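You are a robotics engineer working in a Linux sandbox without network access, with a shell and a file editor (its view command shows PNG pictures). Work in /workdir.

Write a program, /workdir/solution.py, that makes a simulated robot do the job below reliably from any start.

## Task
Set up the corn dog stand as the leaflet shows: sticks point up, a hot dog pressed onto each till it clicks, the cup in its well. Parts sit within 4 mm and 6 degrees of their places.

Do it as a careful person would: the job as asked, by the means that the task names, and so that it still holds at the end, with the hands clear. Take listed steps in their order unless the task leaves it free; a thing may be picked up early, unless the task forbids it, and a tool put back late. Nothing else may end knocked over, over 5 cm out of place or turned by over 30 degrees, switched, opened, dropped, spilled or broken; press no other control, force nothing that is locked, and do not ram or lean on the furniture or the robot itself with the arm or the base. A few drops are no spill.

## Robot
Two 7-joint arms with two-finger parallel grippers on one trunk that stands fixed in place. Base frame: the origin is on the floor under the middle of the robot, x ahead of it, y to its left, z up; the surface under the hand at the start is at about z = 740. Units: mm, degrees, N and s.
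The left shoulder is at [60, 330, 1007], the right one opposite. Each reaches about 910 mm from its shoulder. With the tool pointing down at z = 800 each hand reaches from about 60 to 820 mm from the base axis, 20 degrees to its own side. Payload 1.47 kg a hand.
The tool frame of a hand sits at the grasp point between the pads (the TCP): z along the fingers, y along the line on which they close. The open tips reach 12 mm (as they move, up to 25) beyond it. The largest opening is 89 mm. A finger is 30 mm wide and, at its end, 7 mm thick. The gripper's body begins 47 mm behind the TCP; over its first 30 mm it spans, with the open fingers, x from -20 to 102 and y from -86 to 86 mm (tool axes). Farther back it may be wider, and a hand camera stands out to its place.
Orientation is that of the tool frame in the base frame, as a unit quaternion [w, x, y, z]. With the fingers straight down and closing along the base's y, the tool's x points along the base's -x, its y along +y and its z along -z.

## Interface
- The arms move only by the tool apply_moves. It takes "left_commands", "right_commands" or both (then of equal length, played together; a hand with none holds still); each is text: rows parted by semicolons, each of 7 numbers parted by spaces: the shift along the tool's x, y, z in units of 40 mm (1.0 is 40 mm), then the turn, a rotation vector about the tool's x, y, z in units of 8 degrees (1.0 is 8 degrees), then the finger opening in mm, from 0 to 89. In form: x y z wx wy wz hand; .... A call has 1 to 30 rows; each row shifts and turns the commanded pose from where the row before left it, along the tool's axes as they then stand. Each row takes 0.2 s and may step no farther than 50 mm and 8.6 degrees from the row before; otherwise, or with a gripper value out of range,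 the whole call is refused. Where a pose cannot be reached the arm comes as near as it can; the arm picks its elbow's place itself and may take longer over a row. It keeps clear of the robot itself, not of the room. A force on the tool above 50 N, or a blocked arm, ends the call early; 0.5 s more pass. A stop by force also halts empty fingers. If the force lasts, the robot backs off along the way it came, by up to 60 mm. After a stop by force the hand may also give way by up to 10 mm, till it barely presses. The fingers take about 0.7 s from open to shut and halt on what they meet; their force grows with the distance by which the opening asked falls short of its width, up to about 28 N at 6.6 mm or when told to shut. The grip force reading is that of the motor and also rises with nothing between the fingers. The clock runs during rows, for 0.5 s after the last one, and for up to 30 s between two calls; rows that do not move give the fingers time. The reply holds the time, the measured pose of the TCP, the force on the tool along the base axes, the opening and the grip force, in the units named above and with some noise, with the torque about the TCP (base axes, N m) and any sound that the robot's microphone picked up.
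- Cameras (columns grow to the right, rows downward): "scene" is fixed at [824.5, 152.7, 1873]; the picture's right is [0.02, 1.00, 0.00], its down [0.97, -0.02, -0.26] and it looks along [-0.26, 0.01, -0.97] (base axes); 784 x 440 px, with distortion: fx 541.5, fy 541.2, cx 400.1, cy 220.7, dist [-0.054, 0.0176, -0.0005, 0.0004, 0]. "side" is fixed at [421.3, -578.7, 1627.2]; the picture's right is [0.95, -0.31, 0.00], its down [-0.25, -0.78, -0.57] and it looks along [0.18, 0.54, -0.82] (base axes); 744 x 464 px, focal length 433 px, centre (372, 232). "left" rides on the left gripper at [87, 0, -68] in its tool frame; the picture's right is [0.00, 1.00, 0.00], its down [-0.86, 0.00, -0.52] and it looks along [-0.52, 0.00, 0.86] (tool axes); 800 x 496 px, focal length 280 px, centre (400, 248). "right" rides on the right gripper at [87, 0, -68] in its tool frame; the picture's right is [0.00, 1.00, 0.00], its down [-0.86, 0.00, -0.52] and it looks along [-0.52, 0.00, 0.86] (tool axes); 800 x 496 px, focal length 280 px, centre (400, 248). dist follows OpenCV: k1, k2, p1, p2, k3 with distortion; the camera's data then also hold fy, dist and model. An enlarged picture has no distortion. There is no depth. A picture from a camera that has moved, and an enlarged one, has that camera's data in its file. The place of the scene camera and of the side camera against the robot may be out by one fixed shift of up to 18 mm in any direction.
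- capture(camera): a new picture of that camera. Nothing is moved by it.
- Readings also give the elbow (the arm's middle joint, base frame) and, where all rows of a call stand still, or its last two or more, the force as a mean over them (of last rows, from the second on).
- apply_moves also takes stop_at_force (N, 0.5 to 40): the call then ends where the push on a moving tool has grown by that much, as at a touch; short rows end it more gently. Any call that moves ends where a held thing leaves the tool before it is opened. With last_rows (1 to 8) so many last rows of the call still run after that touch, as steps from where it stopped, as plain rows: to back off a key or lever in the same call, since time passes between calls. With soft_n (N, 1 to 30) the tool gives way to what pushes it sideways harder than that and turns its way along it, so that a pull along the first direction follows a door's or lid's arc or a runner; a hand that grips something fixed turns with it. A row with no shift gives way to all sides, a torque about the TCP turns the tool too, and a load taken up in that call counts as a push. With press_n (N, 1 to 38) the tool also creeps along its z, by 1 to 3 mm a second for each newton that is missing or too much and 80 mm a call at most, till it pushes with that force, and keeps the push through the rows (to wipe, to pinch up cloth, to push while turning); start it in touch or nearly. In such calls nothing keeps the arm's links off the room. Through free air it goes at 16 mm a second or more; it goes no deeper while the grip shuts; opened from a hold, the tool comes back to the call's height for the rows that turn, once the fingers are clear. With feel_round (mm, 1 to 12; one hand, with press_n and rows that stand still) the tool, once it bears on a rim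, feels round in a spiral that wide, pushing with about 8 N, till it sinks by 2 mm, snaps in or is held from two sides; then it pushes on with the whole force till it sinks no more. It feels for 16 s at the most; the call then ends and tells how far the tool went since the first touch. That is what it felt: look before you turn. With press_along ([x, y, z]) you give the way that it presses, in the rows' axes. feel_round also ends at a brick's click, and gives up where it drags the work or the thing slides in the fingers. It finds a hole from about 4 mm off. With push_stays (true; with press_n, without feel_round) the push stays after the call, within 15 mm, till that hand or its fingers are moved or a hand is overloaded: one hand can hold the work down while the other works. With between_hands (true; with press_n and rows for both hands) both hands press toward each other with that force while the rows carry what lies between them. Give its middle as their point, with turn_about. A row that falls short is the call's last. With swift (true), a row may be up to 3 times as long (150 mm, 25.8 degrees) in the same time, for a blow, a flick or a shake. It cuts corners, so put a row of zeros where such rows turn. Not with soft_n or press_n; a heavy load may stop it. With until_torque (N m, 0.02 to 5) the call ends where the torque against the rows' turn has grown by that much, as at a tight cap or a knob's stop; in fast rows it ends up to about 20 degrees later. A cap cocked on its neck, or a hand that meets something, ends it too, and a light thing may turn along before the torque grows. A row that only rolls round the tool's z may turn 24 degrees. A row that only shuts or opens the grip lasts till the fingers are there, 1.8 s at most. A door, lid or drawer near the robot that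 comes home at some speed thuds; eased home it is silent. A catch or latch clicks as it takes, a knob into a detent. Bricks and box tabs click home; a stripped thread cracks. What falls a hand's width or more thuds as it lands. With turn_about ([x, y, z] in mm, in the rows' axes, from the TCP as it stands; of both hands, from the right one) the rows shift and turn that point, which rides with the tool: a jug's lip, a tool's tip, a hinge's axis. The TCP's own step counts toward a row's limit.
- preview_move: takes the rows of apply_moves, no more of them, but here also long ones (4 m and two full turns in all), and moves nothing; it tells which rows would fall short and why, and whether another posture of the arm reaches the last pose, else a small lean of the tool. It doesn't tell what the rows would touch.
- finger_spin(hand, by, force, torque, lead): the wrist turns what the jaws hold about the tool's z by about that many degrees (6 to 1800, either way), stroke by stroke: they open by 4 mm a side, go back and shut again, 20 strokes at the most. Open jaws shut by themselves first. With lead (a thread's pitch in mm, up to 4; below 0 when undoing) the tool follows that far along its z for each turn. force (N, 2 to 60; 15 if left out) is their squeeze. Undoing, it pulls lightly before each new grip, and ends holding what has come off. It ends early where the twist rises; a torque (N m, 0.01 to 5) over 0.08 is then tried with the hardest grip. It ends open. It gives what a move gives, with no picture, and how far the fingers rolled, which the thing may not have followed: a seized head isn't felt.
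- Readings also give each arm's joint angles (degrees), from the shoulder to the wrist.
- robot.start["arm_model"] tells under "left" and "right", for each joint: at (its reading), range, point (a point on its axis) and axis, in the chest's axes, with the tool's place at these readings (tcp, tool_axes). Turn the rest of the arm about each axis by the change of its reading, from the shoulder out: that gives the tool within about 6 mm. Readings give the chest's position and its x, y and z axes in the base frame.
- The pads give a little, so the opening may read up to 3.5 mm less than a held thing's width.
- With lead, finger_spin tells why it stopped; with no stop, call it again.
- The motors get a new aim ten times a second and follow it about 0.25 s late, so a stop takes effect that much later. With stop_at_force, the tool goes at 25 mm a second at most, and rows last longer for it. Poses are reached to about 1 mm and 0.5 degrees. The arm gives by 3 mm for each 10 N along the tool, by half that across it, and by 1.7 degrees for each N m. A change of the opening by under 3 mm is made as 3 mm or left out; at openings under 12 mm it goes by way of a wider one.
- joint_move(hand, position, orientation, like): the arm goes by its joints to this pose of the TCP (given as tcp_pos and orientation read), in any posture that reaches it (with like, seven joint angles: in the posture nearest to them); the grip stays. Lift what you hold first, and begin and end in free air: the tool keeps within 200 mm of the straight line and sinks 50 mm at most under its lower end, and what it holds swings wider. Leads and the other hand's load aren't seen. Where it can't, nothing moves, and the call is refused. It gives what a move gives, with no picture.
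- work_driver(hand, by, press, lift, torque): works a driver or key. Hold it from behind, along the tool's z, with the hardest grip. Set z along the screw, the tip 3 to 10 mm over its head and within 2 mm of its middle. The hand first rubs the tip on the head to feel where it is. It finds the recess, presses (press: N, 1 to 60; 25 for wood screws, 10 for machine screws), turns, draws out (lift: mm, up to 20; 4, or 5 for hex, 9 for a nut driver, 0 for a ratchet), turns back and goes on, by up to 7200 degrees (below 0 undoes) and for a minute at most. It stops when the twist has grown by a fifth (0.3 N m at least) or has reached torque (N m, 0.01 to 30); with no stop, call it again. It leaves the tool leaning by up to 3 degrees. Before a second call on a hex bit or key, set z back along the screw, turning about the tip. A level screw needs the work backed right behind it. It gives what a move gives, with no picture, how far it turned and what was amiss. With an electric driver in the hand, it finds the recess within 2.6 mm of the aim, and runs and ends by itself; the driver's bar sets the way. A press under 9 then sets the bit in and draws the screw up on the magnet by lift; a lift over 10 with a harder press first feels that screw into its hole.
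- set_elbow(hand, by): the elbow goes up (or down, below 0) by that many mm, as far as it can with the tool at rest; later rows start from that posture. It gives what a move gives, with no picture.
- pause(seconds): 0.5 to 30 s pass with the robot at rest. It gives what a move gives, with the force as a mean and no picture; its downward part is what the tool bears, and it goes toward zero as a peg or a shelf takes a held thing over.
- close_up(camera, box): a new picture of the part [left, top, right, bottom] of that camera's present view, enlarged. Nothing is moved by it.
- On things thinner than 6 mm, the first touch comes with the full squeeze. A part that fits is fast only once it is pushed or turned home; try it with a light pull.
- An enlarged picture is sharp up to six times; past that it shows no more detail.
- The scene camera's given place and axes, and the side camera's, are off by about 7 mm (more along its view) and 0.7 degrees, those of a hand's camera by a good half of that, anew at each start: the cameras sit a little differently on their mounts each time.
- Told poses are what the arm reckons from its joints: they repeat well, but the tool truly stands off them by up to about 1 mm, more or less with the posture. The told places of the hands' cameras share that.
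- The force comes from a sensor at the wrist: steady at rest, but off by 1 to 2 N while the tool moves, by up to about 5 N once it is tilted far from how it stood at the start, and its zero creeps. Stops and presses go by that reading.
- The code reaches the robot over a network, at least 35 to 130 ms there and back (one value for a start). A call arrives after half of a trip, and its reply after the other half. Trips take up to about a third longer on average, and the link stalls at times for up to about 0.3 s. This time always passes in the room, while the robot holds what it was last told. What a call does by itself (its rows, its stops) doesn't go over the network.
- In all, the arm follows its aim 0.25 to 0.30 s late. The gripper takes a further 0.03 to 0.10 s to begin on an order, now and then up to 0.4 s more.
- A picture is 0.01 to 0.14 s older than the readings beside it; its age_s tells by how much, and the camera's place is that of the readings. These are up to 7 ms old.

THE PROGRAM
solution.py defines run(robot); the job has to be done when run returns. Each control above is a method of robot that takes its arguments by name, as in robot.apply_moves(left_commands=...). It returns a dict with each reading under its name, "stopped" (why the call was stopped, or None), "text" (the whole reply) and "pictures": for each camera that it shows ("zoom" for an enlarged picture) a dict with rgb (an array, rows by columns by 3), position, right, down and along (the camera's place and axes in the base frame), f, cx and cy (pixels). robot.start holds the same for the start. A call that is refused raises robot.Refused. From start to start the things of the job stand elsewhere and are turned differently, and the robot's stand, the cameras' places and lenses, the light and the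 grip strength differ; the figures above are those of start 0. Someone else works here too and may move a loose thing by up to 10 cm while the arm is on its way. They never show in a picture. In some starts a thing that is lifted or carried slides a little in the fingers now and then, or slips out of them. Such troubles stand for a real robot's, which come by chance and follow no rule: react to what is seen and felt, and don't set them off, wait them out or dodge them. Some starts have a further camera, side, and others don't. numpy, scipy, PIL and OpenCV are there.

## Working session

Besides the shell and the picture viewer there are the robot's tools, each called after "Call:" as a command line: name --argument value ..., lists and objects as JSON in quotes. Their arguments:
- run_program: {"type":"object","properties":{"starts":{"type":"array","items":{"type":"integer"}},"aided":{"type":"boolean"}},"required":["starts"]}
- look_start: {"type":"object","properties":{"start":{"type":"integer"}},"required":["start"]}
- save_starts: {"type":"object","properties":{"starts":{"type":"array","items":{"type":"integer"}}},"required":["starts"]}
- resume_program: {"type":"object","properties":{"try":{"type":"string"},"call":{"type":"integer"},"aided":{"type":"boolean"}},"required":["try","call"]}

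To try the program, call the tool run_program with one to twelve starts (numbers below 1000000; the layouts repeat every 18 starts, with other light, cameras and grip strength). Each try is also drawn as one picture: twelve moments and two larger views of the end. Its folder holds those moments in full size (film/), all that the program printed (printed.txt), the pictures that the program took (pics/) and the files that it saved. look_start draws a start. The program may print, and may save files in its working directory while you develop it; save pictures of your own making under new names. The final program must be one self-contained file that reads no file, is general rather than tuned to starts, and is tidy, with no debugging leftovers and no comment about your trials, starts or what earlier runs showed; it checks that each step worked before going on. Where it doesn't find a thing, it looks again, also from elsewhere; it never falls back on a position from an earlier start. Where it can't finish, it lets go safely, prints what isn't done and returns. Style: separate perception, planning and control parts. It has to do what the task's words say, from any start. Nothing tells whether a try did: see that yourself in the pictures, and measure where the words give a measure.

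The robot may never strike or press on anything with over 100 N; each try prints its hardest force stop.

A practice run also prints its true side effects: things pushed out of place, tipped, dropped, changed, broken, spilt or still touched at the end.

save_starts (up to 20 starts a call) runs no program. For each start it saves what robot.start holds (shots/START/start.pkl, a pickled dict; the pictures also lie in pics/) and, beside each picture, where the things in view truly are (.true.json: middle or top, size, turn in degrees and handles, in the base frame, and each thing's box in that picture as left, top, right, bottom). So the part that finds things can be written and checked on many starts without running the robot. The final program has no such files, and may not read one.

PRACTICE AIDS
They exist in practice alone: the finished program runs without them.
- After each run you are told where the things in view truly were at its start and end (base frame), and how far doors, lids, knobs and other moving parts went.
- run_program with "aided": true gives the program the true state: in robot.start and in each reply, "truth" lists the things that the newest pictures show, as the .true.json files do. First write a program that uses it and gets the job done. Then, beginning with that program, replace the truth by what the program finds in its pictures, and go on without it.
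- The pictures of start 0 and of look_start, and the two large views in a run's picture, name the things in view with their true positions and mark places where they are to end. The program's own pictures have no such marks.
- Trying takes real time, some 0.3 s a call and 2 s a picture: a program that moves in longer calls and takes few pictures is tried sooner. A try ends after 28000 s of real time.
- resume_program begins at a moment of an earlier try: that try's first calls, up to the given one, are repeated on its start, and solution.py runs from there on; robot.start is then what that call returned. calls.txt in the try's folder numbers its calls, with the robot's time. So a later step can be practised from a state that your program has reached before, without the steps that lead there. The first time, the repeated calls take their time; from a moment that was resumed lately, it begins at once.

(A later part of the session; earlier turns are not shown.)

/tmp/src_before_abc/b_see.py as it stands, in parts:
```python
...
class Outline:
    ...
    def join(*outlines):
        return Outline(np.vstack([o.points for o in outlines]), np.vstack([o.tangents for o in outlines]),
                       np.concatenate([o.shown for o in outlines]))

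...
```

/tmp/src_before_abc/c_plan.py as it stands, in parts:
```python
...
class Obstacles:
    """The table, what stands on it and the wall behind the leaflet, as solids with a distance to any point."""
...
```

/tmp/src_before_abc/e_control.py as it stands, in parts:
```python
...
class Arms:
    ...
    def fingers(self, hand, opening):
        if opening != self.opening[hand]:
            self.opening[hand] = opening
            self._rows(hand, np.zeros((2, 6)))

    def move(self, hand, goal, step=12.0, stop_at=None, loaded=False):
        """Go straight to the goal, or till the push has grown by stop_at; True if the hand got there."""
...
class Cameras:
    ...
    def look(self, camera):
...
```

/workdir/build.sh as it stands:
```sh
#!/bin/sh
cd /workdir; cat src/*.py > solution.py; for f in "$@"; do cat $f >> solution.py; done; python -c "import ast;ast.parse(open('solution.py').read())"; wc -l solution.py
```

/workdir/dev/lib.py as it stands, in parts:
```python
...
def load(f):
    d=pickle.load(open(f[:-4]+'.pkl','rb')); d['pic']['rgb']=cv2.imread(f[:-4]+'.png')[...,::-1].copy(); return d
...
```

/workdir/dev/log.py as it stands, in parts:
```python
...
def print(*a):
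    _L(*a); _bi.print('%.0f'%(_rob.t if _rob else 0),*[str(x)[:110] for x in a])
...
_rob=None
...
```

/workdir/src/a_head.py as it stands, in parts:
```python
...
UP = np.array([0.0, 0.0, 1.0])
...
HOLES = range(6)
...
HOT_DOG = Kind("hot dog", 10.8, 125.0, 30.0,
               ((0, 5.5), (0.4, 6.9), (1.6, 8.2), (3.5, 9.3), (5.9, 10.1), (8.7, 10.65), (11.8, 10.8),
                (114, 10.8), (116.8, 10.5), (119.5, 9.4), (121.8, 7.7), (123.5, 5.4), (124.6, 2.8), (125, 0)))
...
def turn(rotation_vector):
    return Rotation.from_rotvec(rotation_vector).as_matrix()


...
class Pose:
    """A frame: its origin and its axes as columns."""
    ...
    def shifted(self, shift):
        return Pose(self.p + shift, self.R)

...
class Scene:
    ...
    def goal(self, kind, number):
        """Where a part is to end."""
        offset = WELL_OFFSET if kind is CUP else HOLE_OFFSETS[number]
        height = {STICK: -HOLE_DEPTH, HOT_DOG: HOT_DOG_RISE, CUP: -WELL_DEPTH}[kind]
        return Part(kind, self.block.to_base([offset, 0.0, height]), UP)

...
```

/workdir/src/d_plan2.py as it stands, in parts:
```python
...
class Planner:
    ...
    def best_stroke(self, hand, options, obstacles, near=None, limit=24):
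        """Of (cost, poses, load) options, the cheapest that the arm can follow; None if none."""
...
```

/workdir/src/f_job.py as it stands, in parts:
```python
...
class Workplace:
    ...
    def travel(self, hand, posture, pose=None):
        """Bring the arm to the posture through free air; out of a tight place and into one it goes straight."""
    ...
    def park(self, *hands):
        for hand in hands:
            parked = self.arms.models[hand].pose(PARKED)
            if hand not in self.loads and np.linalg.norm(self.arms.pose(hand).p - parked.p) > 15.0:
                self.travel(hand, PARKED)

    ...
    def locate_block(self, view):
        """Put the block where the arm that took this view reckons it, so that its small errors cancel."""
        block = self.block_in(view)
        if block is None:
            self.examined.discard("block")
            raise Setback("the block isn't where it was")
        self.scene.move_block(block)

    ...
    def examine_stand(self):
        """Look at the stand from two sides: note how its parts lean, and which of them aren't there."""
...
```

```bash
cd /workdir; ls runs/025_start110; cat runs/025_start110/printed.txt | tail -20; cat dev/mkresume.py; cat dev/brief.sh; sed -n 1,468p src/d_plan2.py
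```

```text
001_fixed_views.pkl
001_fixed_views.png
002_calibrate.pkl
002_calibrate.png
003_calibrate.pkl
003_calibrate.png
004_calibrate.pkl
004_calibrate.png
005_calibrate.pkl
005_calibrate.png
006_examine_cup.pkl
006_examine_cup.png
007_rods_on_tray.pkl
007_rods_on_tray.png
008_with_foot_first.pkl
008_with_foot_first.png
009_with_foot_first.pkl
009_with_foot_first.png
010_with_foot_first.pkl
010_with_foot_first.png
011_calibrate.pkl
011_calibrate.png
012_calibrate.pkl
012_calibrate.png
013_calibrate.pkl
013_calibrate.png
014_calibrate.pkl
014_calibrate.png
015_rods_on_tray.pkl
015_rods_on_tray.png
016_get_bearings.pkl
016_get_bearings.png
017_get_bearings.pkl
017_get_bearings.png
018_fixed_views.pkl
018_fixed_views.png
019_take.pkl
019_take.png
020_take.pkl
020_take.png
021_bring_near.pkl
021_bring_near.png
022_confirm.pkl
022_confirm.png
023_take.pkl
023_take.png
024_take.pkl
024_take.png
025_bring_near.pkl
025_bring_near.png
026_look_from_side.pkl
026_look_from_side.png
027_bring_near.pkl
027_bring_near.png
028_confirm.pkl
028_confirm.png
029_take.pkl
029_take.png
030_fixed_views.pkl
030_fixed_views.png
031_rods_on_tray.pkl
031_rods_on_tray.png
032_take.pkl
032_take.png
033_take.pkl
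033_take.png
034_bring_near.pkl
034_bring_near.png
035_confirm.pkl
035_confirm.png
036_take.pkl
036_take.png
037_take.pkl
037_take.png
038_bring_near.pkl
038_bring_near.png
039_confirm.pkl
039_confirm.png
040_take.pkl
040_take.png
041_take.pkl
041_take.png
042_bring_near.pkl
042_bring_near.png
043_confirm.pkl
043_confirm.png
044_take.pkl
044_take.png
045_take.pkl
045_take.png
046_bring_near.pkl
046_bring_near.png
047_confirm.pkl
047_confirm.png
048_take.pkl
048_take.png
049_take.pkl
049_take.png
050_bring_near.pkl
050_bring_near.png
051_press_on.pkl
051_press_on.png
052_take.pkl
052_take.png
053_take.pkl
053_take.png
054_bring_near.pkl
054_bring_near.png
055_press_on.pkl
055_press_on.png
056_take.pkl
056_take.png
057_take.pkl
057_take.png
058_bring_near.pkl
058_bring_near.png
059_press_on.pkl
059_press_on.png
060_take.pkl
060_take.png
061_take.pkl
061_take.png
062_bring_near.pkl
062_bring_near.png
063_press_on.pkl
063_press_on.png
064_take.pkl
064_take.png
065_take.pkl
065_take.png
066_bring_near.pkl
066_bring_near.png
067_press_on.pkl
067_press_on.png
068_take.pkl
068_take.png
069_take.pkl
069_take.png
070_bring_near.pkl
070_bring_near.png
071_press_on.pkl
071_press_on.png
072_take.pkl
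072_take.png
073_take.pkl
073_take.png
074_bring_near.pkl
074_bring_near.png
075_confirm.pkl
075_confirm.png
076_examine_stand.pkl
076_examine_stand.png
077_examine_stand.pkl
077_examine_stand.png
calls.txt
film
film.png
log.txt
pics
printed.txt
solution.py
135 Setback: the stick isn't where it was.
505 stand [1.6 4.6 4.5 4.6 4.3 4.9] 13
505 The stand is set up.
"""mkresume.py RUN PICNUMBER experiment.py : solution.py that goes on with the state saved at that picture"""
import sys,glob,pickle,base64,subprocess
run,n,exp=sys.argv[1:4]
d=pickle.load(open(glob.glob(f'runs/{run}*/%03d_*.pkl'%int(n))[0],'rb'))
blob=base64.b64encode(pickle.dumps({k:d[k] for k in ('last','scene','loads','mounts','fixed','calibrated')})).decode()
open('/tmp/res.py','w').write('''
import base64 as _b64
_S=_pk.loads(_b64.b64decode(%r))
_KINDS={k.name:k for k in (STICK,HOT_DOG,CUP)}
def _unplain(x):
    if isinstance(x,tuple) and x and isinstance(x[0],str) and x[0]=='Pose': return Pose(x[1],x[2])
    if isinstance(x,tuple) and x and isinstance(x[0],str) and x[0]=='Part': return Part(_KINDS[x[1]],*x[2:])
    if isinstance(x,dict): return {({260.0:STICK_REST,270.0:RIBBED_BOARD}.get(k,k) if isinstance(k,float) else k):_unplain(v) for k,v in x.items()}
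    if isinstance(x,list): return [_unplain(v) for v in x]
    return x
def run(robot):
    global _rob
    _rob=_Rob(robot); _rob.start={**_S['last'],**robot.start}
    _rob.start['pictures']={c:dict(position=[0,0,0],right=[1,0,0],down=[0,1,0],along=[0,0,1]) for c in ('left','right','scene')}
    j=Job(_rob); j.cameras.mounts=_unplain(_S['mounts']); j.cameras.fixed=_unplain(_S['fixed']); j.cameras.calibrated=set(_S['calibrated'])
    for k,v in _unplain(_S['scene']).items(): setattr(j.scene,k,v)
    j.loads=_unplain(_S['loads']); j.examined={'block',STICK,HOT_DOG,CUP}
    for h in HANDS: j.arms.opening[h]=0.0 if h in j.loads else round(j.arms.width(h))
    try: experiment(j)
    except Exception: print('CRASH'); print(_tb.format_exc())
'''%blob)
subprocess.run(['./build.sh','dev/log.py','/tmp/res.py',exp])
#!/bin/sh
# the notable lines of a run
grep -n "Setback\|SHOVE\|DROP\|CRASH\|None\|False\|measure_in_hand\|measure_stray\|Not fin\|set up\|thud\|fingers<let_go.*put_aside\|Error\|ODDSTOP\|^stand\|press_home" runs/$1*/log.txt | cut -c1-190 | sed 's/runs\///; s/\/log.txt//; s/  */ /g'

# In the order of preference: how far the fingers lean toward a part's foot (degrees), and how far
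# from its foot they hold it.
LEANS = {STICK: (40, 32, 47, 24, 16, 9), HOT_DOG: (40, 32, 47, 24, 16, 9), CUP: (60, 70, 50, 40, 80, 30, 20, 90, 10)}
GRIP_DISTANCES = {STICK: (95, 85, 75), HOT_DOG: (72, 62, 80), CUP: (102, 112, 120)}
ENGAGEMENT = {STICK: HOLE_DEPTH, HOT_DOG: STICK.length - HOLE_DEPTH - HOT_DOG_RISE, CUP: WELL_DEPTH}
# Ways to let the camera see the block past a held part: the fingers' least lean, and a step back and aside.
PEEKS = {STICK: [(40, 0, 0)], HOT_DOG: [(40, 90, 30), (52, 55, 30), (65, 20, 30)], CUP: [(40, 0, 0)]}
SLIDE = {STICK: 15.0, HOT_DOG: 10.0, CUP: 35.0}      # room left under a carried part, for it may slide down
SHOVE_TURNS = np.radians([(tilt, yaw, roll) for tilt in (0, 5, 10, 18, 36, 52)
                          for yaw in range(0, 360, 45 if tilt else 360) for roll in (0, 90, 180, 270)])
VIEW_AXES = [turn(UP * yaw) @ turn([0.0, np.pi - tilt, 0.0]) @ turn(UP * roll)
             for tilt in np.radians([8, 22, 36, 50, 62, 74]) for yaw in np.radians(np.arange(0, 360, 20))
             for roll in np.radians(np.arange(0, 360, 45))]


@dataclass
class Stroke:
    """A run of straight tool moves, and the posture in which to begin it."""
    cost: float
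    poses: list
    posture: np.ndarray
    load: Part = None       # the part in the tool frame


def grasp_pose(part, approach, lean, distance, depth):
    """The tool across the part, leaning so that its fingers and its camera face the part's foot.

    The part's axis crosses the tool's at that distance from the foot and that depth beyond the TCP.
    """
    z_axis = np.cos(lean) * approach - np.sin(lean) * part.axis
    axes = axes_from(z_axis, -np.cos(lean) * part.axis - np.sin(lean) * approach)
    return Pose(part.at(distance) - depth * z_axis, axes)


def pose_for(load, goal, direction):
    """The tool pose that brings the held part to the goal, with the fingers facing that way."""
    way = np.cross([0.0, 1.0, 0.0], load.axis)
    in_tool = axes_from(load.axis, way * np.sign(way[2] - way[0]))
    axes = axes_from(goal.axis, direction) @ in_tool.T
    return Pose(goal.foot - axes @ load.foot, axes)


def facing(tool):
    """The level way in which the fingers of a tool face that holds an upright part."""
    way = unit(np.cross(UP, tool.R[:, 1]))
    return way * np.sign(way @ (tool.R[:, 2] - tool.R[:, 0]))


def lean_of(load):
    """How far the fingers lean toward the foot of the part that they hold."""
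    return angle_between(load.axis, UP) - np.pi / 2


def between(start, end, count):
    return [start.shifted(share * (end.p - start.p)) for share in np.linspace(0, 1, count)]


def shortfall(value, wanted):
    return max(1.0 - float(value) / wanted, 0.0)


def cramped(room):
    """The cost of working with so little room round the hand."""
    return 5.0 * shortfall(room, 7.0) ** 2 + 1.5 * shortfall(room, 22.0)


class Planner:
    """Chooses grasps, ways of setting a part in, and paths between them."""

    HOVER = 60.0            # from where a grasp is approached
    TOUCH_DOWN = 3.5        # how much lower the fingers are sent where they have to feel for the ground
    LIFT = 60.0
    BACK_OFF = 55.0

    def __init__(self, scene, models, posture_of):
        self.scene, self.models, self.posture_of = scene, models, posture_of
        self.shunned = {hand: [] for hand in HANDS}

    # ---- postures -----------------------------------------------------------------

    def shun(self, hand, posture):
        """Plan without this posture for as long as the other arm stands as it does now."""
        self.shunned[hand].append((posture, self.posture_of(other_hand(hand))))

    def _body_clearance(self, hand, postures, obstacles, opening=40.0, load=None):
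        """The least gap of the arm to the room, and of arm and hand to the rest of the robot."""
        model, other = self.models[hand], other_hand(hand)
        links, link_radii = model.link_balls(postures)
        gap = obstacles.clearance(links[:, 3:], link_radii[3:])
        for shunned, beside in self.shunned[hand]:
            if np.abs(beside - self.posture_of(other)).max() < 0.1:
                gap = np.minimum(gap, 3.0 * (np.degrees(np.abs(postures - shunned).max(1)) - 8.0))
        centres, radii = loaded_hand_balls(opening, load)
        bulky = (radii > 15) | (np.arange(len(radii)) % 6 == 0)
        centres, radii = centres[bulky], radii[bulky]
        tcp, axes, _, _ = model.forward(postures)
        gripper = tcp[:, None] + centres @ axes.transpose(0, 2, 1)
        their_links, their_radii = self.models[other].link_balls(self.posture_of(other))
        their_hand = self.models[other].pose(self.posture_of(other)).to_base([[0, 0, -30], [30, 0, -110]])
        theirs = np.vstack([their_links[0], their_hand])
        their_radii = np.append(their_radii, [90.0, 90.0])

        def gaps(a, a_radii, b, b_radii):
            distance = np.linalg.norm(a[:, :, None] - b[:, None], axis=3)
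            return (distance - a_radii[:, None] - b_radii).min((1, 2))

        moving, moving_radii = np.hstack([links[:, 3:], gripper]), np.append(link_radii[3:], radii)
        return np.minimum.reduce([gap, gaps(moving, moving_radii, theirs[None], their_radii) - ARMS_APART,
                                  gaps(gripper, radii, links[:, :8], link_radii[:8]),
                                  gaps(links[:, 8:], link_radii[8:], links[:, :3], link_radii[:3])])

    def best_stroke(self, hand, options, obstacles, near=None, limit=24):
        """Of (cost, poses, load) options, the cheapest that the arm can follow; None if none."""
        model = self.models[hand]
        options = [(cost + max(map(model.overreach, poses)), poses, load) for cost, poses, load in options]
        options = sorted((option for option in options if option[0] < np.inf), key=lambda option: option[0])
        near = self.posture_of(hand) if near is None else near
        best = None
        for first in range(0, len(options), limit):
            batch = options[first:first + limit]
            if best and best.cost <= batch[0][0] + 0.5:
                break
            seeds = np.stack([np.vstack([near, model.seeds(poses[0], 13)]) for _, poses, _ in batch])
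            count = seeds.shape[1]
            postures = seeds.reshape(-1, 7)
            worst, path = np.zeros(len(postures)), []
            for step in range(len(batch[0][1])):
                tcp = np.repeat([poses[step].p for _, poses, _ in batch], count, 0)
                axes = np.repeat([poses[step].R for _, poses, _ in batch], count, 0)
                postures, reached = model.solve(tcp, axes, postures, 10 if path else 25)
                reached &= self._body_clearance(hand, postures, obstacles) > 5.0
                if path:
                    reached &= np.abs(postures - path[-1]).max(1) < np.radians(45)
                worst = np.maximum(worst, np.where(reached, model.strain(postures), np.inf))
                path.append(postures)
            costs = (np.repeat([cost for cost, _, _ in batch], count) + worst
                     + 0.04 * ((path[0] - near) ** 2).sum(1))
            index = int(np.argmin(costs))
            if costs[index] < (best.cost if best else np.inf):
                _, poses, load = batch[index // count]
                best = Stroke(costs[index], poses, path[0][index], load)
        return best

    # ---- looking ------------------------------------------------------------------

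    def viewpoints(self, hand, mount, target, distance, cost_of):
        """Strokes to places, well apart, from which the hand's camera sees the target; cost_of rates its pose."""
        to_tool, options = mount.inverse(), []
        for stretch, axes in itertools.product((1.0, 1.25), VIEW_AXES):
            camera = Pose(target - stretch * distance * (axes[:, 2] - 0.15 * axes[:, 1]), axes)
            tool = camera @ to_tool
            if not self.models[hand].overreach(tool):
                options.append((cost_of(camera) + 3.0 * (stretch - 1.0), [tool], None))
        options = sorted(options, key=lambda option: option[0])[:500]
        obstacles = Obstacles(self.scene)
        gaps = obstacles.hand_clearance([poses[0] for _, poses, _ in options], 89.0) if options else []
        options = [option for option, gap in zip(options, gaps) if gap > 35.0]
        while stroke := self.best_stroke(hand, options, obstacles):
            yield stroke
            options = [(cost, poses, load) for cost, poses, load in options
                       if np.linalg.norm(poses[0].p - stroke.poses[0].p) > 140.0]

    # ---- moving a part to its goal ------------------------------------------------

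    def transfer(self, hand, part, goal):
        """The stroke that takes the part so that it can be set down, with the cost of both; None if none."""
        best = None
        for rank, options in enumerate(self.grasps(part, anyhow=goal is None)):
            if best and best.cost < 0.25 * rank + 1.0:
                break
            take = self.best_stroke(hand, options, Obstacles(self.scene))
            if down := take and self.set_down(hand, take.load, goal, [part], take.posture):
                take.cost += 0.25 * rank + down.cost
                best = take if not best or take.cost < best.cost else best
        return best

    def grasps(self, part, anyhow):
        """Batches of ways to take the part, the best first; anyhow, it may be held at any place and lean."""
        kind = part.kind
        if part.stands:
            return (self.upright_options(part, lean) for lean in np.radians(LEANS[kind]))
        usual = np.array(GRIP_DISTANCES[kind])
        anywhere = kind.length * (0.5 + np.array([0.0, 0.13, -0.13, 0.26, -0.26, 0.39, -0.39]))
        ways = [(part, lean, usual) for lean in LEANS[kind] if kind is CUP or not anyhow]
        if kind is CUP:
            ways.append((part.reversed(), 0, kind.length - usual))
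        if anyhow:
            ways += [(faced, lean, anywhere) for lean in (30, 0, 55) for faced in (part, part.reversed())]
        return (self.take_options(part, faced, np.radians(lean), distances) for faced, lean, distances in ways)

    def set_down(self, hand, load, goal, without=(), near=None):
< truncated lines 387-430 >
...e, depth) for depth in depths]
                gaps = obstacles.hand_clearance(poses, kind.opening)
                fitting = np.flatnonzero((gaps >= np.minimum(2.4, 0.35 * overlaps)) & (depths < tip + 1))
                if not len(fitting):
                    continue
                grasp, overlap = poses[fitting[0]], overlaps[fitting[0]]
                if itself.hand_clearance([grasp], kind.opening)[0] < 2.0:
                    continue
                hover, lifted = grasp.shifted(-self.HOVER * approach), grasp.shifted(self.LIFT * UP)
                way_in = obstacles.hand_clearance(between(grasp, hover, 6), kind.opening)
                way_out = obstacles.hand_clearance(between(grasp, lifted, 6), 2 * kind.radius)
                if min(way_in.min(), way_out.min()) < min(way_in[0], 2.0) - 0.1:
                    continue
                room = min(way_in[3:].min(), way_out[3:].min())
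                cost = (0.15 * preference + 3.0 * roll ** 2 + 5.0 * shortfall(overlap, 13.0) ** 2
                        + 3.0 * shortfall(room, 16.0))
                felt = grasp.shifted(self.TOUCH_DOWN * approach * (overlap < 4.0))
                options.append((float(cost), [hover, felt, lifted], part.moved(grasp.inverse())))
        return options

    def upright_options(self, part, lean):
        """Ways to take a standing cup or hot dog, with the fingers wide open."""
        obstacles, options = Obstacles(self.scene, without=[part]), []
        for yaw in np.radians(np.arange(0, 360, 15)):
            grasp = grasp_pose(part, heading(yaw), lean, GRIP_DISTANCES[part.kind][0], 2.0 if part.kind is CUP else 12.0)
            hover, lifted = grasp.shifted(self.HOVER * UP), grasp.shifted(self.LIFT * UP)
            room = obstacles.hand_clearance(between(grasp, hover, 3), 89.0).min()
            if room > 4.0:
                options.append((3.0 * shortfall(room, 25.0), [hover, grasp, lifted], part.moved(grasp.inverse())))
        return options

    def seat_options(self, load, goal, obstacles):
        """Ways to lower the held part onto its goal: (cost, [near, above, seated, away], load)."""
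        kind, block, options = load.kind, self.scene.block, []
        for direction in self._directions():
            seated = pose_for(load, goal, direction)
            above = seated.shifted((ENGAGEMENT[kind] + 20.0) * UP)
            away = seated.shifted(self.BACK_OFF * (UP if kind is CUP else unit(0.35 * UP - direction)))
            room = min(obstacles.hand_clearance(between(seated, above, 4), 2 * kind.radius).min(),
                       obstacles.hand_clearance(between(seated, away, 4), kind.opening).min())
            if room < 1.5:
                continue
            left = np.cross(UP, direction)
            hidden_by_row = kind is HOT_DOG and abs(direction @ block.R[:, 1]) < 0.3
            for lean, back, aside in PEEKS[kind]:
                pitch = max(np.radians(lean) - lean_of(load), 0.0)
                shift = np.copysign(aside, left @ (block.p - goal.foot)) * left - back * direction
                near = Pose(above.p + shift + SLIDE[kind] * UP, turn(pitch * left) @ above.R)
                way_in = obstacles.hand_clearance(between(above, near, 4), 2 * kind.radius, load)
                if way_in.min() > min(room, 10.0, way_in[0]) - 1.0:
                    cost = cramped(room) + 0.7 * hidden_by_row + 0.3 * pitch
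                    options.append((cost, [near, above, seated, away], load))
        return options

    def surely_table(self):
        """The outline round the things on the table."""
        scene = self.scene
        corners = [box_solid(pose, [tray.length, tray.width, 0.0]) for tray, pose in scene.trays.items()]
        corners += [box_solid(scene.block, BLOCK_SIZE), box_solid(scene.leaflet, [0.0, LEAFLET_WIDTH, 0.0])]
        return cv2.convexHull(np.vstack(corners)[:, :2].astype(np.float32))

    def free_spots(self, obstacles):
        """Places for the cup between the other things, near the robot's middle: (cost, place)."""
        scene, surely_table, spots = self.scene, self.surely_table(), []
        for spot in at_height(TABLE_GRID[::10, ::10].reshape(-1, 2), scene.table_z):
            if cv2.pointPolygonTest(surely_table, tuple(spot[:2]), True) > CUP.radius + 5.0:
                room = obstacles.distances(spot + np.outer([5.0, 70.0, 130.0], UP)).min()
                if room > CUP.radius + 20.0:
                    cost = np.linalg.norm(spot[:2] - [520.0, 0.0]) / 150 + 2.0 * shortfall(room, 110.0)
                    spots.append((float(cost), spot))
        return sorted(spots, key=lambda spot: spot[0])[:4]

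    def spot_options(self, load, obstacles):
        """Ways to stand the held cup on a free spot, or else to lay it there with its mouth toward the robot."""
        options = []
        for extra, spot in self.free_spots(obstacles):
            found = self.seat_options(load, Part(CUP, spot, UP), obstacles)
            for axis in map(heading, np.radians([120, 150, 180, 210, 240])):
                goal = Part.about(CUP, spot + CUP.radius * UP, axis)
                if obstacles.distances(part_balls(goal)[0]).min() > CUP.radius + 15.0:
                    found += self.lay_options(load, goal, obstacles, 6.0 + 2.0 * axis[0])
            options += [(cost + extra, poses, load) for cost, poses, _ in found]
        return options

    def notch_options(self, load, obstacles):
        """Ways to lay the held rod into a free notch of its tray."""
        options = []
        for goal in self.scene.notches(load.kind):
            if all(np.linalg.norm(other.at(np.linspace(0, other.kind.length, 16))[:, None] - part_balls(goal)[0],
                                  axis=2).min() > 25.0 for other in obstacles.parts):
                options += self.lay_options(load, goal, obstacles) + self.lay_options(load, goal.reversed(), obstacles)
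        return options

    def lay_options(self, load, goal, obstacles, cost=0.0):
        """The way, if there is one, to let go of the held part at this goal or just over it."""
        for drop in (0.0, 3.0, 6.0, 10.0, 15.0):
            down = pose_for(load, goal, -UP).shifted(drop * UP)
            above = down.shifted(self.LIFT * UP)
            if obstacles.hand_clearance(between(down, above, 6), load.kind.opening).min() > 0.5:
                return [(cost + drop / 4, [above, above, down, above], load)]
        return []

    # ---- freeing a rod that can't be taken where it lies ---------------------------

    def escapes(self, rod):
        """Level shifts that bring the rod to where a hand can take it, the shortest first."""
        scene, obstacles = self.scene, Obstacles(self.scene, without=[rod])
        along, (centres, radii) = unit(level(rod.axis)), part_balls(rod)
        ways = [sign * way for way in (np.cross(UP, along), along) for sign in (1, -1)]
        nearest = min(rod.middle[0], self.surely_table()[:, 0, 0].min() + 15.0)      # to the table's edge
        for length, way in itertools.product((25.0, 50.0, 85.0, 120.0, 155.0, 200.0, 260.0), ways):
            swept = centres + np.multiply.outer(np.linspace(0.0, length, 20), way)[:, None]
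            gaps = obstacles.clearance(swept, radii)
            moved = Part(rod.kind, rod.foot + length * way, rod.axis)
            if gaps.min() < min(gaps[0], 0.0) - 1.5 or moved.middle[0] < nearest:
                continue
            if gaps[-1] > 3.0:      # nothing bears it there
                height = scene.resting_height(rod.kind, moved.middle)
                moved = Part(rod.kind, level(moved.foot) + height * UP, along)
            then = replace(scene, loose=[moved if part is rod else part for part in scene.loose])
            if any(Planner(then, self.models, self.posture_of).transfer(hand, moved, None) for hand in HANDS):
                yield length * way

    def shove(self, hand, rod, shift):
        """A stroke [hover, behind, pushed, lifted] by which the shut fingertips push the rod by this shift."""
        obstacles, around_rod = Obstacles(self.scene, without=[rod]), Obstacles.of_part(rod)
        way, (centres, radii), radius, options = unit(shift), hand_balls(0.0), rod.kind.radius, []
        contact = rod.middle - np.round(way @ rod.axis) * rod.axis * rod.kind.length / 2
        sideways, tips_z = np.cross(UP, way), contact[2] - min(radius - 1.0, 6.0)
        for tilt, yaw, roll in SHOVE_TURNS:
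            axes = turn(UP * (bearing(way) + yaw)) @ turn([0.0, np.pi - tilt, 0.0]) @ turn(UP * roll)
            bottoms = centres @ axes[2] - radii
            edge = centres[bottoms < bottoms.min() + 0.8 * radius] @ axes.T
            centred = Pose(level(contact - edge.mean(0)) + (tips_z - bottoms.min()) * UP, axes)
            half = np.ptp(edge @ sideways) / 2 + 2.0
            for aside in half * np.array([0.0, 0.5, -0.5, 0.8, -0.8, 1.0, -1.0]):
                tries = [centred.shifted(aside * sideways - back * way) for back in np.arange(0.0, 46.0, 3.0)]
                behind = tries[np.argmax(around_rod.hand_clearance(tries, 0.0) > 3.0)]
                pushed = behind.shifted(shift + 4.0 * way)
                hover, lifted = behind.shifted(-self.HOVER * axes[:, 2]), pushed.shifted(-self.HOVER * axes[:, 2])
                course = between(hover, behind, 4) + between(behind, pushed, 8) + between(pushed, lifted, 4)
                if (behind is not tries[0]
                        and obstacles.hand_clearance([pose.shifted(2.0 * UP) for pose in course], 0.0).min() > 1.2):
                    options.append((tilt + abs(aside / half) + 2.0 / half, [hover, behind, pushed, lifted], None))
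                    break
        return self.best_stroke(hand, options, obstacles)

    # ---- paths --------------------------------------------------------------------

    def way_out(self, hand, pose, posture, opening, load):
        """The stroke straight out of a tight place; None if the hand has room there, or no such way."""
        obstacles, back, strokes = Obstacles(self.scene), -pose.R[:, 2], []
        room = obstacles.hand_clearance([pose], opening, load)[0]
        if room > TRANSIT_CLEARANCE / 2:
            return None
        for direction in [UP, back, unit(UP + back), *(unit(UP + heading(yaw)) for yaw in np.arange(8) * np.pi / 4)]:
            poses = between(pose, pose.shifted(210.0 * direction), 36)
            gaps = obstacles.hand_clearance(poses, opening, load)
            end = np.argmax(gaps > 2 * TRANSIT_CLEARANCE)
            postures, reached = self.models[hand].solve(poses[end].p, pose.R, posture)
            if end and reached[0] and gaps[:end].min() > min(room, 3.0) - 0.5:
                strokes.append(Stroke(end, [poses[end]], postures[0]))
        return min(strokes, key=lambda stroke: stroke.cost, default=None)

    def path(self, hand, goal, opening, load=None):
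        """Postures through which the arm gets to the goal posture in the clear; None if none."""
        model, start = self.models[hand], self.posture_of(hand)
        obstacles = Obstacles(self.scene)
        nodes = [start, goal, *self._detours(model, start), *self._detours(model, goal)]
        nodes += self._detours(model, (start + goal) / 2)
        nodes = np.array(nodes)
        room = np.minimum(self._gaps(hand, nodes, obstacles, opening, load), TRANSIT_CLEARANCE + 4)
        usable = [i for i in range(len(nodes)) if i < 2 or room[i] > TRANSIT_CLEARANCE]
        lengths = np.linalg.norm(nodes[:, None] - nodes, axis=2) + 0.4
        routes = [[0, 1]] + [[0, i, 1] for i in usable[2:]]
        routes += [[0, i, j, 1] for i in usable[2:] for j in usable[2:] if i != j]
        routes.sort(key=lambda route: sum(lengths[i, j] for i, j in zip(route, route[1:])))
        verdicts = {}
        for route in routes:
            legs = list(zip(route, route[1:]))
            if not all(verdicts.get(leg, True) for leg in legs):
                continue
            for i, j in legs:
                if (i, j) not in verdicts:
                    verdicts[i, j] = self._leg_is_clear(hand, nodes[i], nodes[j], room[i], room[j],
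                                                        obstacles, opening, load)
                if not verdicts[i, j]:
                    break
            else:
                return [step for i, j in legs for step in self._short_legs(model, nodes[i], nodes[j], load)]
        return None

    @staticmethod
    def _detours(model, posture):
        """Postures that hold the tool higher, or drawn back, from where this one holds it."""
        pose = model.pose(posture)
        back, home = -pose.R[:, 2], unit((model.points[0] - pose.p) * [1, 1, 0])
        shifts = np.array([60 * UP, 130 * UP, 210 * UP, 300 * UP, 80 * back, 80 * back + 110 * UP,
                           120 * home + 120 * UP, 200 * home + 240 * UP])
        found, reached = model.solve(pose.p + shifts, pose.R, np.tile(posture, (len(shifts), 1)))
        return list(found[reached])

    def _gaps(self, hand, postures, obstacles, opening, load):
        tcp, axes, _, _ = self.models[hand].forward(postures)
        poses = [Pose(p, R) for p, R in zip(tcp, axes)]
        return np.minimum(obstacles.hand_clearance(poses, opening, load),
                          self._body_clearance(hand, postures, obstacles, opening, load))

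    def _leg_is_clear(self, hand, start, end, start_room, end_room, obstacles, opening, load):
        count = int(np.abs(end - start).sum() / np.radians(2.5)) + 4
        postures = np.linspace(start, end, count)
        tcp = self.models[hand].forward(postures)[0]
        from_start = np.linalg.norm(tcp - tcp[0], axis=1)
        from_end = np.linalg.norm(tcp - tcp[-1], axis=1)
        wanted = TRANSIT_CLEARANCE + 0.1 * np.minimum(from_start, from_end).clip(0, 150)
        for room, distance in ((start_room, from_start), (end_room, from_end)):     # less round a tight end
            wanted = np.minimum(wanted, room - 2.0 - 0.15 * max(room, 0.0) + 0.1 * (distance - 25.0).clip(0))
        return all((self._gaps(hand, postures[part], obstacles, opening, load) >= wanted[part]).all()
                   for part in (slice(None, None, 6), slice(None)))

    def _short_legs(self, model, start, end, load):
        """Split a leg until the tool keeps near the direct way, as a joint move asks."""
        tcp, axes, _, _ = model.forward(np.linspace(start, end, 21))
        bulge = np.linalg.norm(tcp - np.linspace(tcp[0], tcp[-1], 21), axis=1).max()
        sag = min(tcp[0, 2], tcp[-1, 2]) - tcp[:, 2].min()
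        turns = Rotation.from_matrix(axes[0].T @ axes)
        direct = Rotation.from_rotvec(np.linspace(np.zeros(3), turns[-1].as_rotvec(), 21))
        wobble = (direct.inv() * turns).magnitude().max()
        if bulge < 140.0 and sag < 30.0 and (load is None or wobble < np.radians(4.5)):
            return [end]
        middle = (start + end) / 2
        return self._short_legs(model, start, middle, load) + self._short_legs(model, middle, end, load)
```

```bash
cd /workdir; tail -5 runs/025_start110/calls.txt | cut -c1-200; python - <<'E'
import pickle,glob,numpy as np
np.set_printoptions(precision=2,suppress=True,linewidth=200)
d=pickle.load(open(sorted(glob.glob('runs/030_start0/*.pkl'))[-1],'rb'))
for t in d['truth']:
    print({k:v for k,v in t.items() if k not in('box','size')})
E
grep -n "def set_down" -A28 src/d_plan2.py | head -60; grep -n "def top_press" -A18 src/d_plan2.py
```

```text
309 502.1 s apply_moves
310 502.1 s capture
311 504.7 s joint_move
312 504.8 s capture
313 508.2 s joint_move
{'name': 'skewer block', 'centre': [615.0, 90.0, 758.0], 'yaw': -15.0, 'tilt': 0, 'foot_top_z': [740.0, 776.0]}
{'name': 'pointed stick', 'centre': [688.0, 72.0, 821.0], 'yaw': -77.0, 'tilt': 2, 'foot_top_z': [746.0, 896.0]}
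{'name': 'pointed stick', 'centre': [641.0, 83.0, 821.0], 'yaw': -89.0, 'tilt': 2, 'foot_top_z': [746.0, 896.0]}
{'name': 'pointed stick', 'centre': [601.0, 95.0, 821.0], 'yaw': -83.0, 'tilt': 2, 'foot_top_z': [746.0, 896.0]}
{'name': 'pointed stick', 'centre': [553.0, 108.0, 821.0], 'yaw': -25.0, 'tilt': 2, 'foot_top_z': [746.0, 896.0]}
{'name': 'pointed stick', 'centre': [512.0, 119.0, 821.0], 'yaw': -80.0, 'tilt': 2, 'foot_top_z': [746.0, 896.0]}
{'name': 'pointed stick', 'centre': [467.0, 133.0, 821.0], 'yaw': -104.0, 'tilt': 2, 'foot_top_z': [746.0, 896.0]}
{'name': 'dipping cup', 'centre': [747.0, 54.0, 817.0], 'yaw': -72.0, 'tilt': 0, 'foot_top_z': [752.0, 882.0]}
{'name': 'hot dog', 'centre': [688.0, 75.0, 895.0], 'yaw': 161.0, 'tilt': 2, 'foot_top_z': [832.0, 958.0]}
{'name': 'hot dog', 'centre': [639.0, 85.0, 895.0], 'yaw': 7.0, 'tilt': 2, 'foot_top_z': [832.0, 958.0]}
{'name': 'hot dog', 'centre': [604.0, 96.0, 895.0], 'yaw': 25.0, 'tilt': 2, 'foot_top_z': [832.0, 958.0]}
{'name': 'hot dog', 'centre': [550.0, 109.0, 895.0], 'yaw': 41.0, 'tilt': 2, 'foot_top_z': [832.0, 958.0]}
{'name': 'hot dog', 'centre': [515.0, 119.0, 895.0], 'yaw': 64.0, 'tilt': 2, 'foot_top_z': [832.0, 958.0]}
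{'name': 'hot dog', 'centre': [469.0, 135.0, 895.0], 'yaw': -35.0, 'tilt': 2, 'foot_top_z': [833.0, 958.0]}
{'name': 'leaflet', 'centre': [930.0, -99.0, 873.0], 'yaw': -89.0, 'tilt': 0, 'foot_top_z': [740.0, 1005.0]}
{'name': 'ribbed board', 'centre': [571.0, -320.0, 750.0], 'yaw': -77.0, 'tilt': 0, 'foot_top_z': [740.0, 761.0]}
192:    def set_down(self, hand, load, goal, without=(), near=None):
193-        """A stroke [near, above, down, away] that brings the held part to its goal.
194-
195-        With no goal it brings it to a free place from which it is easily taken again.
196-        """
197-        obstacles = Obstacles(self.scene, without)
198-        if goal:
199-            options = self.seat_options(load, goal, obstacles)
200-        elif load.kind is CUP:
201-            options = self.spot_options(load, obstacles)
202-        else:
203-            options = self.notch_options(load, obstacles)
204-        return self.best_stroke(hand, options, obstacles, near)
205-
206-    def top_press(self, hand, part):
207-        """A stroke [near, above, touch] by which the shut fingertips' lower edge comes down on a part's head."""
208-        obstacles, options = Obstacles(self.scene, without=[part]), []
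209-        for lean, direction in itertools.product(np.radians([75, 60, 45]), self._directions()):
210-            axes = grasp_pose(part, direction, lean, 0.0, 0.0).R
211-            touch = Pose(part.head - axes @ [13.0, 0.0, finger_reach(0.0)], axes)
212-            above = touch.shifted(20.0 * UP)
213-            near = above.shifted(-110.0 * np.cos(lean) * direction)
214-            room = obstacles.hand_clearance([near, above, touch.shifted(-6.0 * UP)], 0.0).min()
215-            if room > 1.5:
216-                options.append((np.cos(lean) + cramped(room), [near, above, touch], None))
217-        return self.best_stroke(hand, options, obstacles)
218-
219-    def _directions(self):
220-        """Level ways for the fingers to face."""
206:    def top_press(self, hand, part):
207-        """A stroke [near, above, touch] by which the shut fingertips' lower edge comes down on a part's head."""
208-        obstacles, options = Obstacles(self.scene, without=[part]), []
209-        for lean, direction in itertools.product(np.radians([75, 60, 45]), self._directions()):
210-            axes = grasp_pose(part, direction, lean, 0.0, 0.0).R
211-            touch = Pose(part.head - axes @ [13.0, 0.0, finger_reach(0.0)], axes)
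212-            above = touch.shifted(20.0 * UP)
213-            near = above.shifted(-110.0 * np.cos(lean) * direction)
214-            room = obstacles.hand_clearance([near, above, touch.shifted(-6.0 * UP)], 0.0).min()
215-            if room > 1.5:
216-                options.append((np.cos(lean) + cramped(room), [near, above, touch], None))
217-        return self.best_stroke(hand, options, obstacles)
218-
219-    def _directions(self):
220-        """Level ways for the fingers to face."""
221-        return [self.scene.block.R @ heading(yaw) for yaw in np.radians(np.arange(0, 360, 10))]
222-
223-    def take_options(self, part, faced, lean, distances):
224-        """Ways to take a lying part, leaning toward the foot of faced: (cost, [hover, grasp, lifted], load)."""
```

```bash
cd /workdir; sed -i 's/{({260.0:STICK_REST,270.0:RIBBED_BOARD}.get(k,k) if isinstance(k,float) else k):/{({260.0:STICK_REST,270.0:RIBBED_BOARD}.get(k,k) if isinstance(k,float) else (_KINDS[k[0]],k[1]) if isinstance(k,tuple) else k):/' dev/mkresume.py
python - <<'E'
import pickle,glob
d=pickle.load(open(glob.glob('/workdir/runs/025_start110/077*.pkl')[0],'rb'))
print(d['scene'].keys(), list(d['scene']['stand'].keys())[:3] if 'stand' in d['scene'] else None)
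E
grep -n "def measure_standing" -A32 src/b_see3.py; grep -n "def hand_balls" -A32 src/c_plan.py; grep -n "class Obstacles" -A60 src/c_plan.py
```

```text
dict_keys(['table_z', 'block', 'trays', 'leaflet', 'loose', 'stand', 'doubt']) [('stick', 5), ('stick', 4), ('stick', 3)]
271:def measure_standing(views, part, block):
272-    """The stick, or the hot dog on it, that leans a little about its hole; None if it isn't there."""
273-    top = block.p[2]
274-    fitter = PartFitter(views, part, top - HOLE_DEPTH / 2 - part.foot[2], level(views[0].pose.R[:, 2]), top + 1)
275-    leans = np.linspace(-0.045, 0.045, 7)
276-    starts = fitter.likeliest(guesses_round([np.zeros(6)], swing=leans, tilt=leans), 3)
277-    found, fit = fitter.fit([0.5, 0.5, 0.3 if part.kind is STICK else 1.0, 0.025, 0.025, 0.03], (4, 3, 2, 2), starts)
278-    return found if fit.support(SIDES) > 0.58 and fit.support(ENDS, unseen=1.0) > 0.4 else None
279-
280-
281-def measure_upright(views, part, within, floor=-np.inf):
282-    """The cup or hot dog that stands upright within so many mm of this guess, or None."""
283-    fitter, steps = PartFitter(views, part, floor=floor), np.arange(-within, within + 0.1, 2.5)
284-    starts = fitter.likeliest(guesses_round([np.zeros(6)], across=steps, sideways=steps), 3)
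285-    found, fit = fitter.fit([within, within, 0.5, 0.002, 0.002, 0.001], (4, 3, 2, 2), starts)
286-    plain = min(fit.support(MOUTH, unseen=1.0), fit.support(SIDES, unseen=1.0)) > 0.55
287-    return found if plain and fit.matched.sum() >= 30 else None
288-
289-
290-def fit_fallen_cup(view, cup):
291-    """The cup that lies level about where this guess does, either way round, and its fit."""
292-    fitter = PartFitter([view], cup if (view.pose.p - cup.middle) @ cup.axis > 0 else cup.reversed(), across=UP)
293-    starts = fitter.likeliest(guesses_round([np.zeros(6)], sideways=np.arange(-12.0, 12.1, 3.0),
294-                                            swing=np.radians(np.arange(-15, 16, 3))), 8)
295-    starts = [fitter.fit([12.0, 10.0, 0.01, 0.2, 0.1, 0.001], (5, 2), [start])[1].values for start in starts]
296-    starts = [fitter.likeliest(guesses_round([start], along=np.arange(-36.0, 36.1, 3.0)), 1)[0] for start in starts]
297-    return fitter.fit([12.0, 10.0, 30.0, 0.2, 0.1, 0.001], (3, 2, 2), starts)
298-
299-
300-def fills_outline(view, image, cup):
301-    """Is the image mostly bright where the view shows this cup?"""
302-    body = lattice(np.linspace(10.0, CUP.length - 10.0, 12), (-12.0, 0.0, 12.0))
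303-    body = cup.at(body[:, 0]) + body[:, 1:] * unit(np.cross(cup.axis, view.pose.p - cup.middle))
114:def hand_balls(opening):
115-    """Balls that cover the gripper, in the tool frame; those of the bulky parts are generous."""
116-    tip, half = finger_reach(opening), opening / 2
117-    balls = []
118-    for side in (-1, 1):
119-        balls += [(x, side * (half + 3.5), tip - back, 3.5)
120-                  for x in (-11.5, -4, 4, 11.5) for back in (3.5, 10, 18, 27, 36)]
121-        balls += [(x, side * (half + 9.5), tip - back, 4.0) for x in (-4.5, 4.5) for back in (12, 20, 28, 36)]
122-        knuckle = np.array([half + 10, tip - 49])
123-        corner = np.array([half + 45 - 0.11 * opening, tip - 67 - 0.17 * opening])
124-        balls += [(x, side * y, z, 8.5) for x in (-6, 6) for y, z in np.linspace(knuckle, corner, 5)]
125-    balls += [(x, y, -62, 21) for x in (-5, 11) for y in (-36, -18, 0, 18, 36)]
126-    balls += [(0, y, -90, 34) for y in (-27, 0, 27)]
127-    balls += [(0, y, z, 42) for y in (-16, 16) for z in (-120, -150)]
128-    balls += [(0, 0, z, 48) for z in (-185, -220)]
129-    balls += [(-45, y, z, 19) for y in (-6, 6) for z in (-88, -112)]
130-    balls += [(91, 0, -81, 27), (68, 0, -101, 13), (50, 0, -112, 13)]
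131-    balls = np.array(balls, float)
132-    return balls[:, :3], balls[:, 3]
133-
134-
135-def part_balls(part):
136-    kind = part.kind
137-    inset = kind.radius * (0.3 if kind is CUP else 1.0)
138-    count = int(kind.length / max(kind.radius, 8.0)) + 1
139-    return part.at(np.linspace(inset, kind.length - inset, count)), np.full(count, kind.radius)
140-
141-
142-class Obstacles:
143-    """The table, what stands on it and the wall behind the leaflet, as solids with a distance to any point."""
144-
145-    def __init__(self, scene, without=()):
146-        self.table_z, self.doubt = scene.table_z, scene.doubt
142:class Obstacles:
143-    """The table, what stands on it and the wall behind the leaflet, as solids with a distance to any point."""
144-
145-    def __init__(self, scene, without=()):
146-        self.table_z, self.doubt = scene.table_z, scene.doubt
147-        self.parts = [part for part in scene.parts() if not any(part is other for other in without)]
148-        self.boxes = []
149-        if scene.block:
150-            self._add_box(scene.block, (0, 0, -BLOCK_SIZE[2] / 2), BLOCK_SIZE)
151-        for tray, pose in scene.trays.items():
152-            self._add_box(pose, (0, 0, tray.plate / 2), (tray.length, tray.width, tray.plate))
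153-            for side in (-1, 1):
154-                self._add_box(pose, (0, side * tray.rail_offset, tray.rail_top / 2),
155-                              (tray.length, RAIL_WIDTH, tray.rail_top))
156-        if scene.leaflet:
157-            self._add_box(leaflet_face(scene.leaflet), (85, 0, 0), (200, LEAFLET_WIDTH + 30, LEAFLET_SLANT + 30))
158-            back = scene.leaflet.to_base([[LEAFLET_DEPTH, way * LEAFLET_WIDTH / 2, 0.0] for way in (1, -1)])
159-            self._add_box(flat_pose(back[:, 0].max(), 0.0, scene.table_z, 0.0), (500, 0, 0), (1000, 3000, 3000))
160-
161-    @staticmethod
162-    def of_part(part):
163-        return Obstacles(Scene(table_z=part.middle[2] - 150.0, loose=[part]))
164-
165-    def _add_box(self, pose, centre, size):
166-        self.boxes.append((Pose(pose.to_base(centre), pose.R), np.array(size) / 2))
167-
168-    def clearance(self, centres, radii):
169-        """For each set of balls (the last two axes of centres), its least gap to anything."""
170-        flat = centres.reshape(-1, 3)
171-        sizes = np.broadcast_to(radii, centres.shape[:-1]).ravel()
172-        gap = flat[:, 2] - self.table_z
173-        low = np.flatnonzero(gap - sizes < 340.0)
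174-        gap[low] = np.minimum(gap[low], self.distances(flat[low])) - self.doubt
175-        return (gap - sizes).reshape(centres.shape[:-1]).min(-1)
176-
177-    def distances(self, points):
178-        """From each point to the nearest thing on the table."""
179-        nearest = np.full(len(points), np.inf)
180-        for pose, half in self.boxes:
181-            nearest = np.minimum(nearest, self._outside(np.abs(pose.to_local(points)) - half))
182-        for part in self.parts:
183-            offset = points - part.middle
184-            along = offset @ part.axis
185-            across = np.sqrt(np.maximum((offset ** 2).sum(1) - along ** 2, 0.0))
186-            beyond = np.column_stack([across - part.kind.radius, np.abs(along) - part.kind.length / 2])
187-            nearest = np.minimum(nearest, self._outside(beyond))
188-        return nearest
189-
190-    @staticmethod
191-    def _outside(beyond):
192-        return np.sqrt((np.maximum(beyond, 0.0) ** 2).sum(1)) + np.minimum(beyond.max(1), 0.0)
193-
194-    def hand_clearance(self, poses, opening, load=None):
195-        """The least gap of the gripper, and of the part that it holds, at each pose."""
196-        centres, radii = loaded_hand_balls(opening, load)
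197-        return self.clearance(np.stack([pose.to_base(centres) for pose in poses]), radii)
198-
199-
200-def loaded_hand_balls(opening, load):
201-    balls = [hand_balls(opening)] + ([part_balls(load)] if load else [])
202-    return np.vstack([b[0] for b in balls]), np.concatenate([b[1] for b in balls])
```

```bash
cd /workdir; cat > /tmp/exp.py <<'E'

def offs(j,tag):
    j.examine_stand(); sc=j.scene
    out=[]
    for n in HOLES:
        g=sc.goal(HOT_DOG,n); p=sc.stand[HOT_DOG,n]
        m=(p.middle-g.middle)@sc.block.R
        t=min([t for t in _rob.truth if t['name']=='hot dog'],key=lambda t:np.linalg.norm(t['centre']-g.middle))
        out.append('%d %s t%s %d'%(n,m[:2],((t['centre']-g.middle)@sc.block.R)[:2],t['tilt']))
    _bi.print(tag,' | '.join(out))
def over(j,hand,n,yaws):
    sc=j.scene; g=sc.goal(HOT_DOG,n); opts=[]
    for yaw in yaws:
        R=sc.block.R@turn(UP*yaw)@turn([0,np.pi,0])
        p=Pose(g.head,R); opts.append((0.0,[p.shifted(60*UP),p],None))
    return j.planner.best_stroke(hand,opts,Obstacles(sc))
def experiment(j):
    a=j.arms; sc=j.scene; j.pressed={(HOT_DOG,n) for n in HOLES}
    offs(j,'start')
    for n in HOLES:
        for yaws in ((0,np.pi),(np.pi/2,-np.pi/2)):
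            hand='right'; s=over(j,hand,n,yaws)
            if not s: _bi.print('no',n,yaws); continue
            j.park('left'); a.fingers(hand,38.0); j.travel(hand,s.posture,s.poses[0])
            try: j.locate_block(j.cameras.look(hand))
            except Setback: _bi.print('noblock')
            p=Pose(sc.goal(HOT_DOG,n).head,s.poses[1].R)
            a.move(hand,p,stop_at=3.0)
            for w in ((32,28,25,22) if n%2 else (32,29,26,23)): a.fingers(hand,float(w))
            for w in (26,29,38): a.fingers(hand,float(w))
            a.move(hand,p.shifted(60*UP))
    offs(j,'after')
    _rob.r.pause(seconds=30)
    offs(j,'later')
E
python dev/mkresume.py 025_start110 77 /tmp/exp.py
```

```text
2838 solution.py
```

Call:
resume_program --try "025_start110" --call 312 --aided true

```text
start 110: the program ran to its end; ended at 739 s after 147 calls; force stops 0; side effects: none; picture: runs/031_start110/film.png
truly, at the start (base frame, mm): skewer block middle [531.0, -86.0, 758.0], turned 1.0 degrees; pointed stick middle [415.0, 245.0, 761.0], turned 180.0 degrees; pointed stick middle [458.0, 245.0, 761.0], turned 180.0 degrees; pointed stick middle [501.0, 245.0, 761.0], turned 180.0 degrees; pointed stick middle [544.0, 245.0, 761.0], turned 180.0 degrees; pointed stick middle [587.0, 245.0, 761.0], turned 180.0 degrees; pointed stick middle [630.0, 244.0, 761.0], turned 180.0 degrees; dipping cup middle [705.0, -294.0, 805.0], turned -167.0 degrees; hot dog middle [368.0, -350.0, 760.0], turned -179.0 degrees; hot dog middle [411.0, -351.0, 760.0], turned -179.0 degrees; hot dog middle [454.0, -352.0, 760.0], turned -179.0 degrees; hot dog middle [497.0, -353.0, 760.0], turned -179.0 degrees; hot dog middle [540.0, -354.0, 760.0],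 turned -179.0 degrees; hot dog middle [583.0, -355.0, 760.0], turned -179.0 degrees; stick rest middle [523.0, 245.0, 751.0], turned -90.0 degrees; ribbed board middle [476.0, -353.0, 750.0], turned -91.0 degrees
truly, at the end (base frame, mm): skewer block middle [531.0, -86.0, 758.0], turned 1.0 degrees; pointed stick middle [606.0, -82.0, 821.0], turned -88.0 degrees; pointed stick middle [560.0, -84.0, 821.0], turned -61.0 degrees; pointed stick middle [512.0, -88.0, 821.0], turned -73.0 degrees; pointed stick middle [466.0, -88.0, 821.0], turned -96.0 degrees; pointed stick middle [421.0, -86.0, 821.0], turned -68.0 degrees; pointed stick middle [376.0, -87.0, 821.0], turned -89.0 degrees; dipping cup middle [668.0, -83.0, 817.0], turned 4.0 degrees; hot dog middle [606.0, -80.0, 895.0], turned 63.0 degrees; hot dog middle [561.0, -82.0, 895.0], turned 60.0 degrees; hot dog middle [510.0, -90.0, 895.0], turned 50.0 degrees; hot dog middle [463.0, -90.0, 897.0], turned -18.0 degrees; hot dog middle [421.0, -84.0, 895.0], turned -38.0 degrees; hot dog middle [377.0, -85.0, 895.0], turned -38.0 degrees; ribbed board middle [476.0, -353.0, 750.0], turned -91.0 degrees; leaflet middle [844.0, 23.0, 873.0], turned -85.0 degrees
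510 stand [3.7 3.9 5.5 4.6 4.7 4.4] 13
start 0 [1.4 3.4] t[0.3 4.9] 2 | 1 [1.5 3.5] t[1.3 4.8] 2 | 2 [-4.4 -3.4] t[-4.9 -2.1] 2 | 3 [-3.1 -3.4] t[-3.9 -3.1] 2 | 4 [3.8 2.9] t[3.3 3.7] 2 | 5 [0.6 4.3] t[0.3 4.7] 2
702 stand [3.9 3.9 5.8 5.  3.6 4.1] 13
after 0 [1.5 3.5] t[0.4 5. ] 2 | 1 [-0.   3.9] t[-1.6  5. ] 2 | 2 [-4.7 -3.4] t[-5.8 -2. ] 2 | 3 [-3.4 -3.6] t[-4.8 -3.1] 2 | 4 [1.5 3.2] t[0.4 3.7] 2 | 5 [-0.1  4.1] t[-0.6  4.7] 2
738 stand [4.1 3.9 5.6 4.7 3.7 4.2] 13
later 0 [1.5 3.8] t[0.7 5.8] 2 | 1 [0.1 3.9] t[-1.3  5.7] 2 | 2 [-4.5 -3.2] t[-5.4 -1.3] 2 | 3 [-3.2 -3.4] t[-4.5 -2.4] 2 | 4 [1.7 3.3] t[0.7 4.3] 2 | 5 [0.1 4.2] t[-0.2  5.2] 2
```

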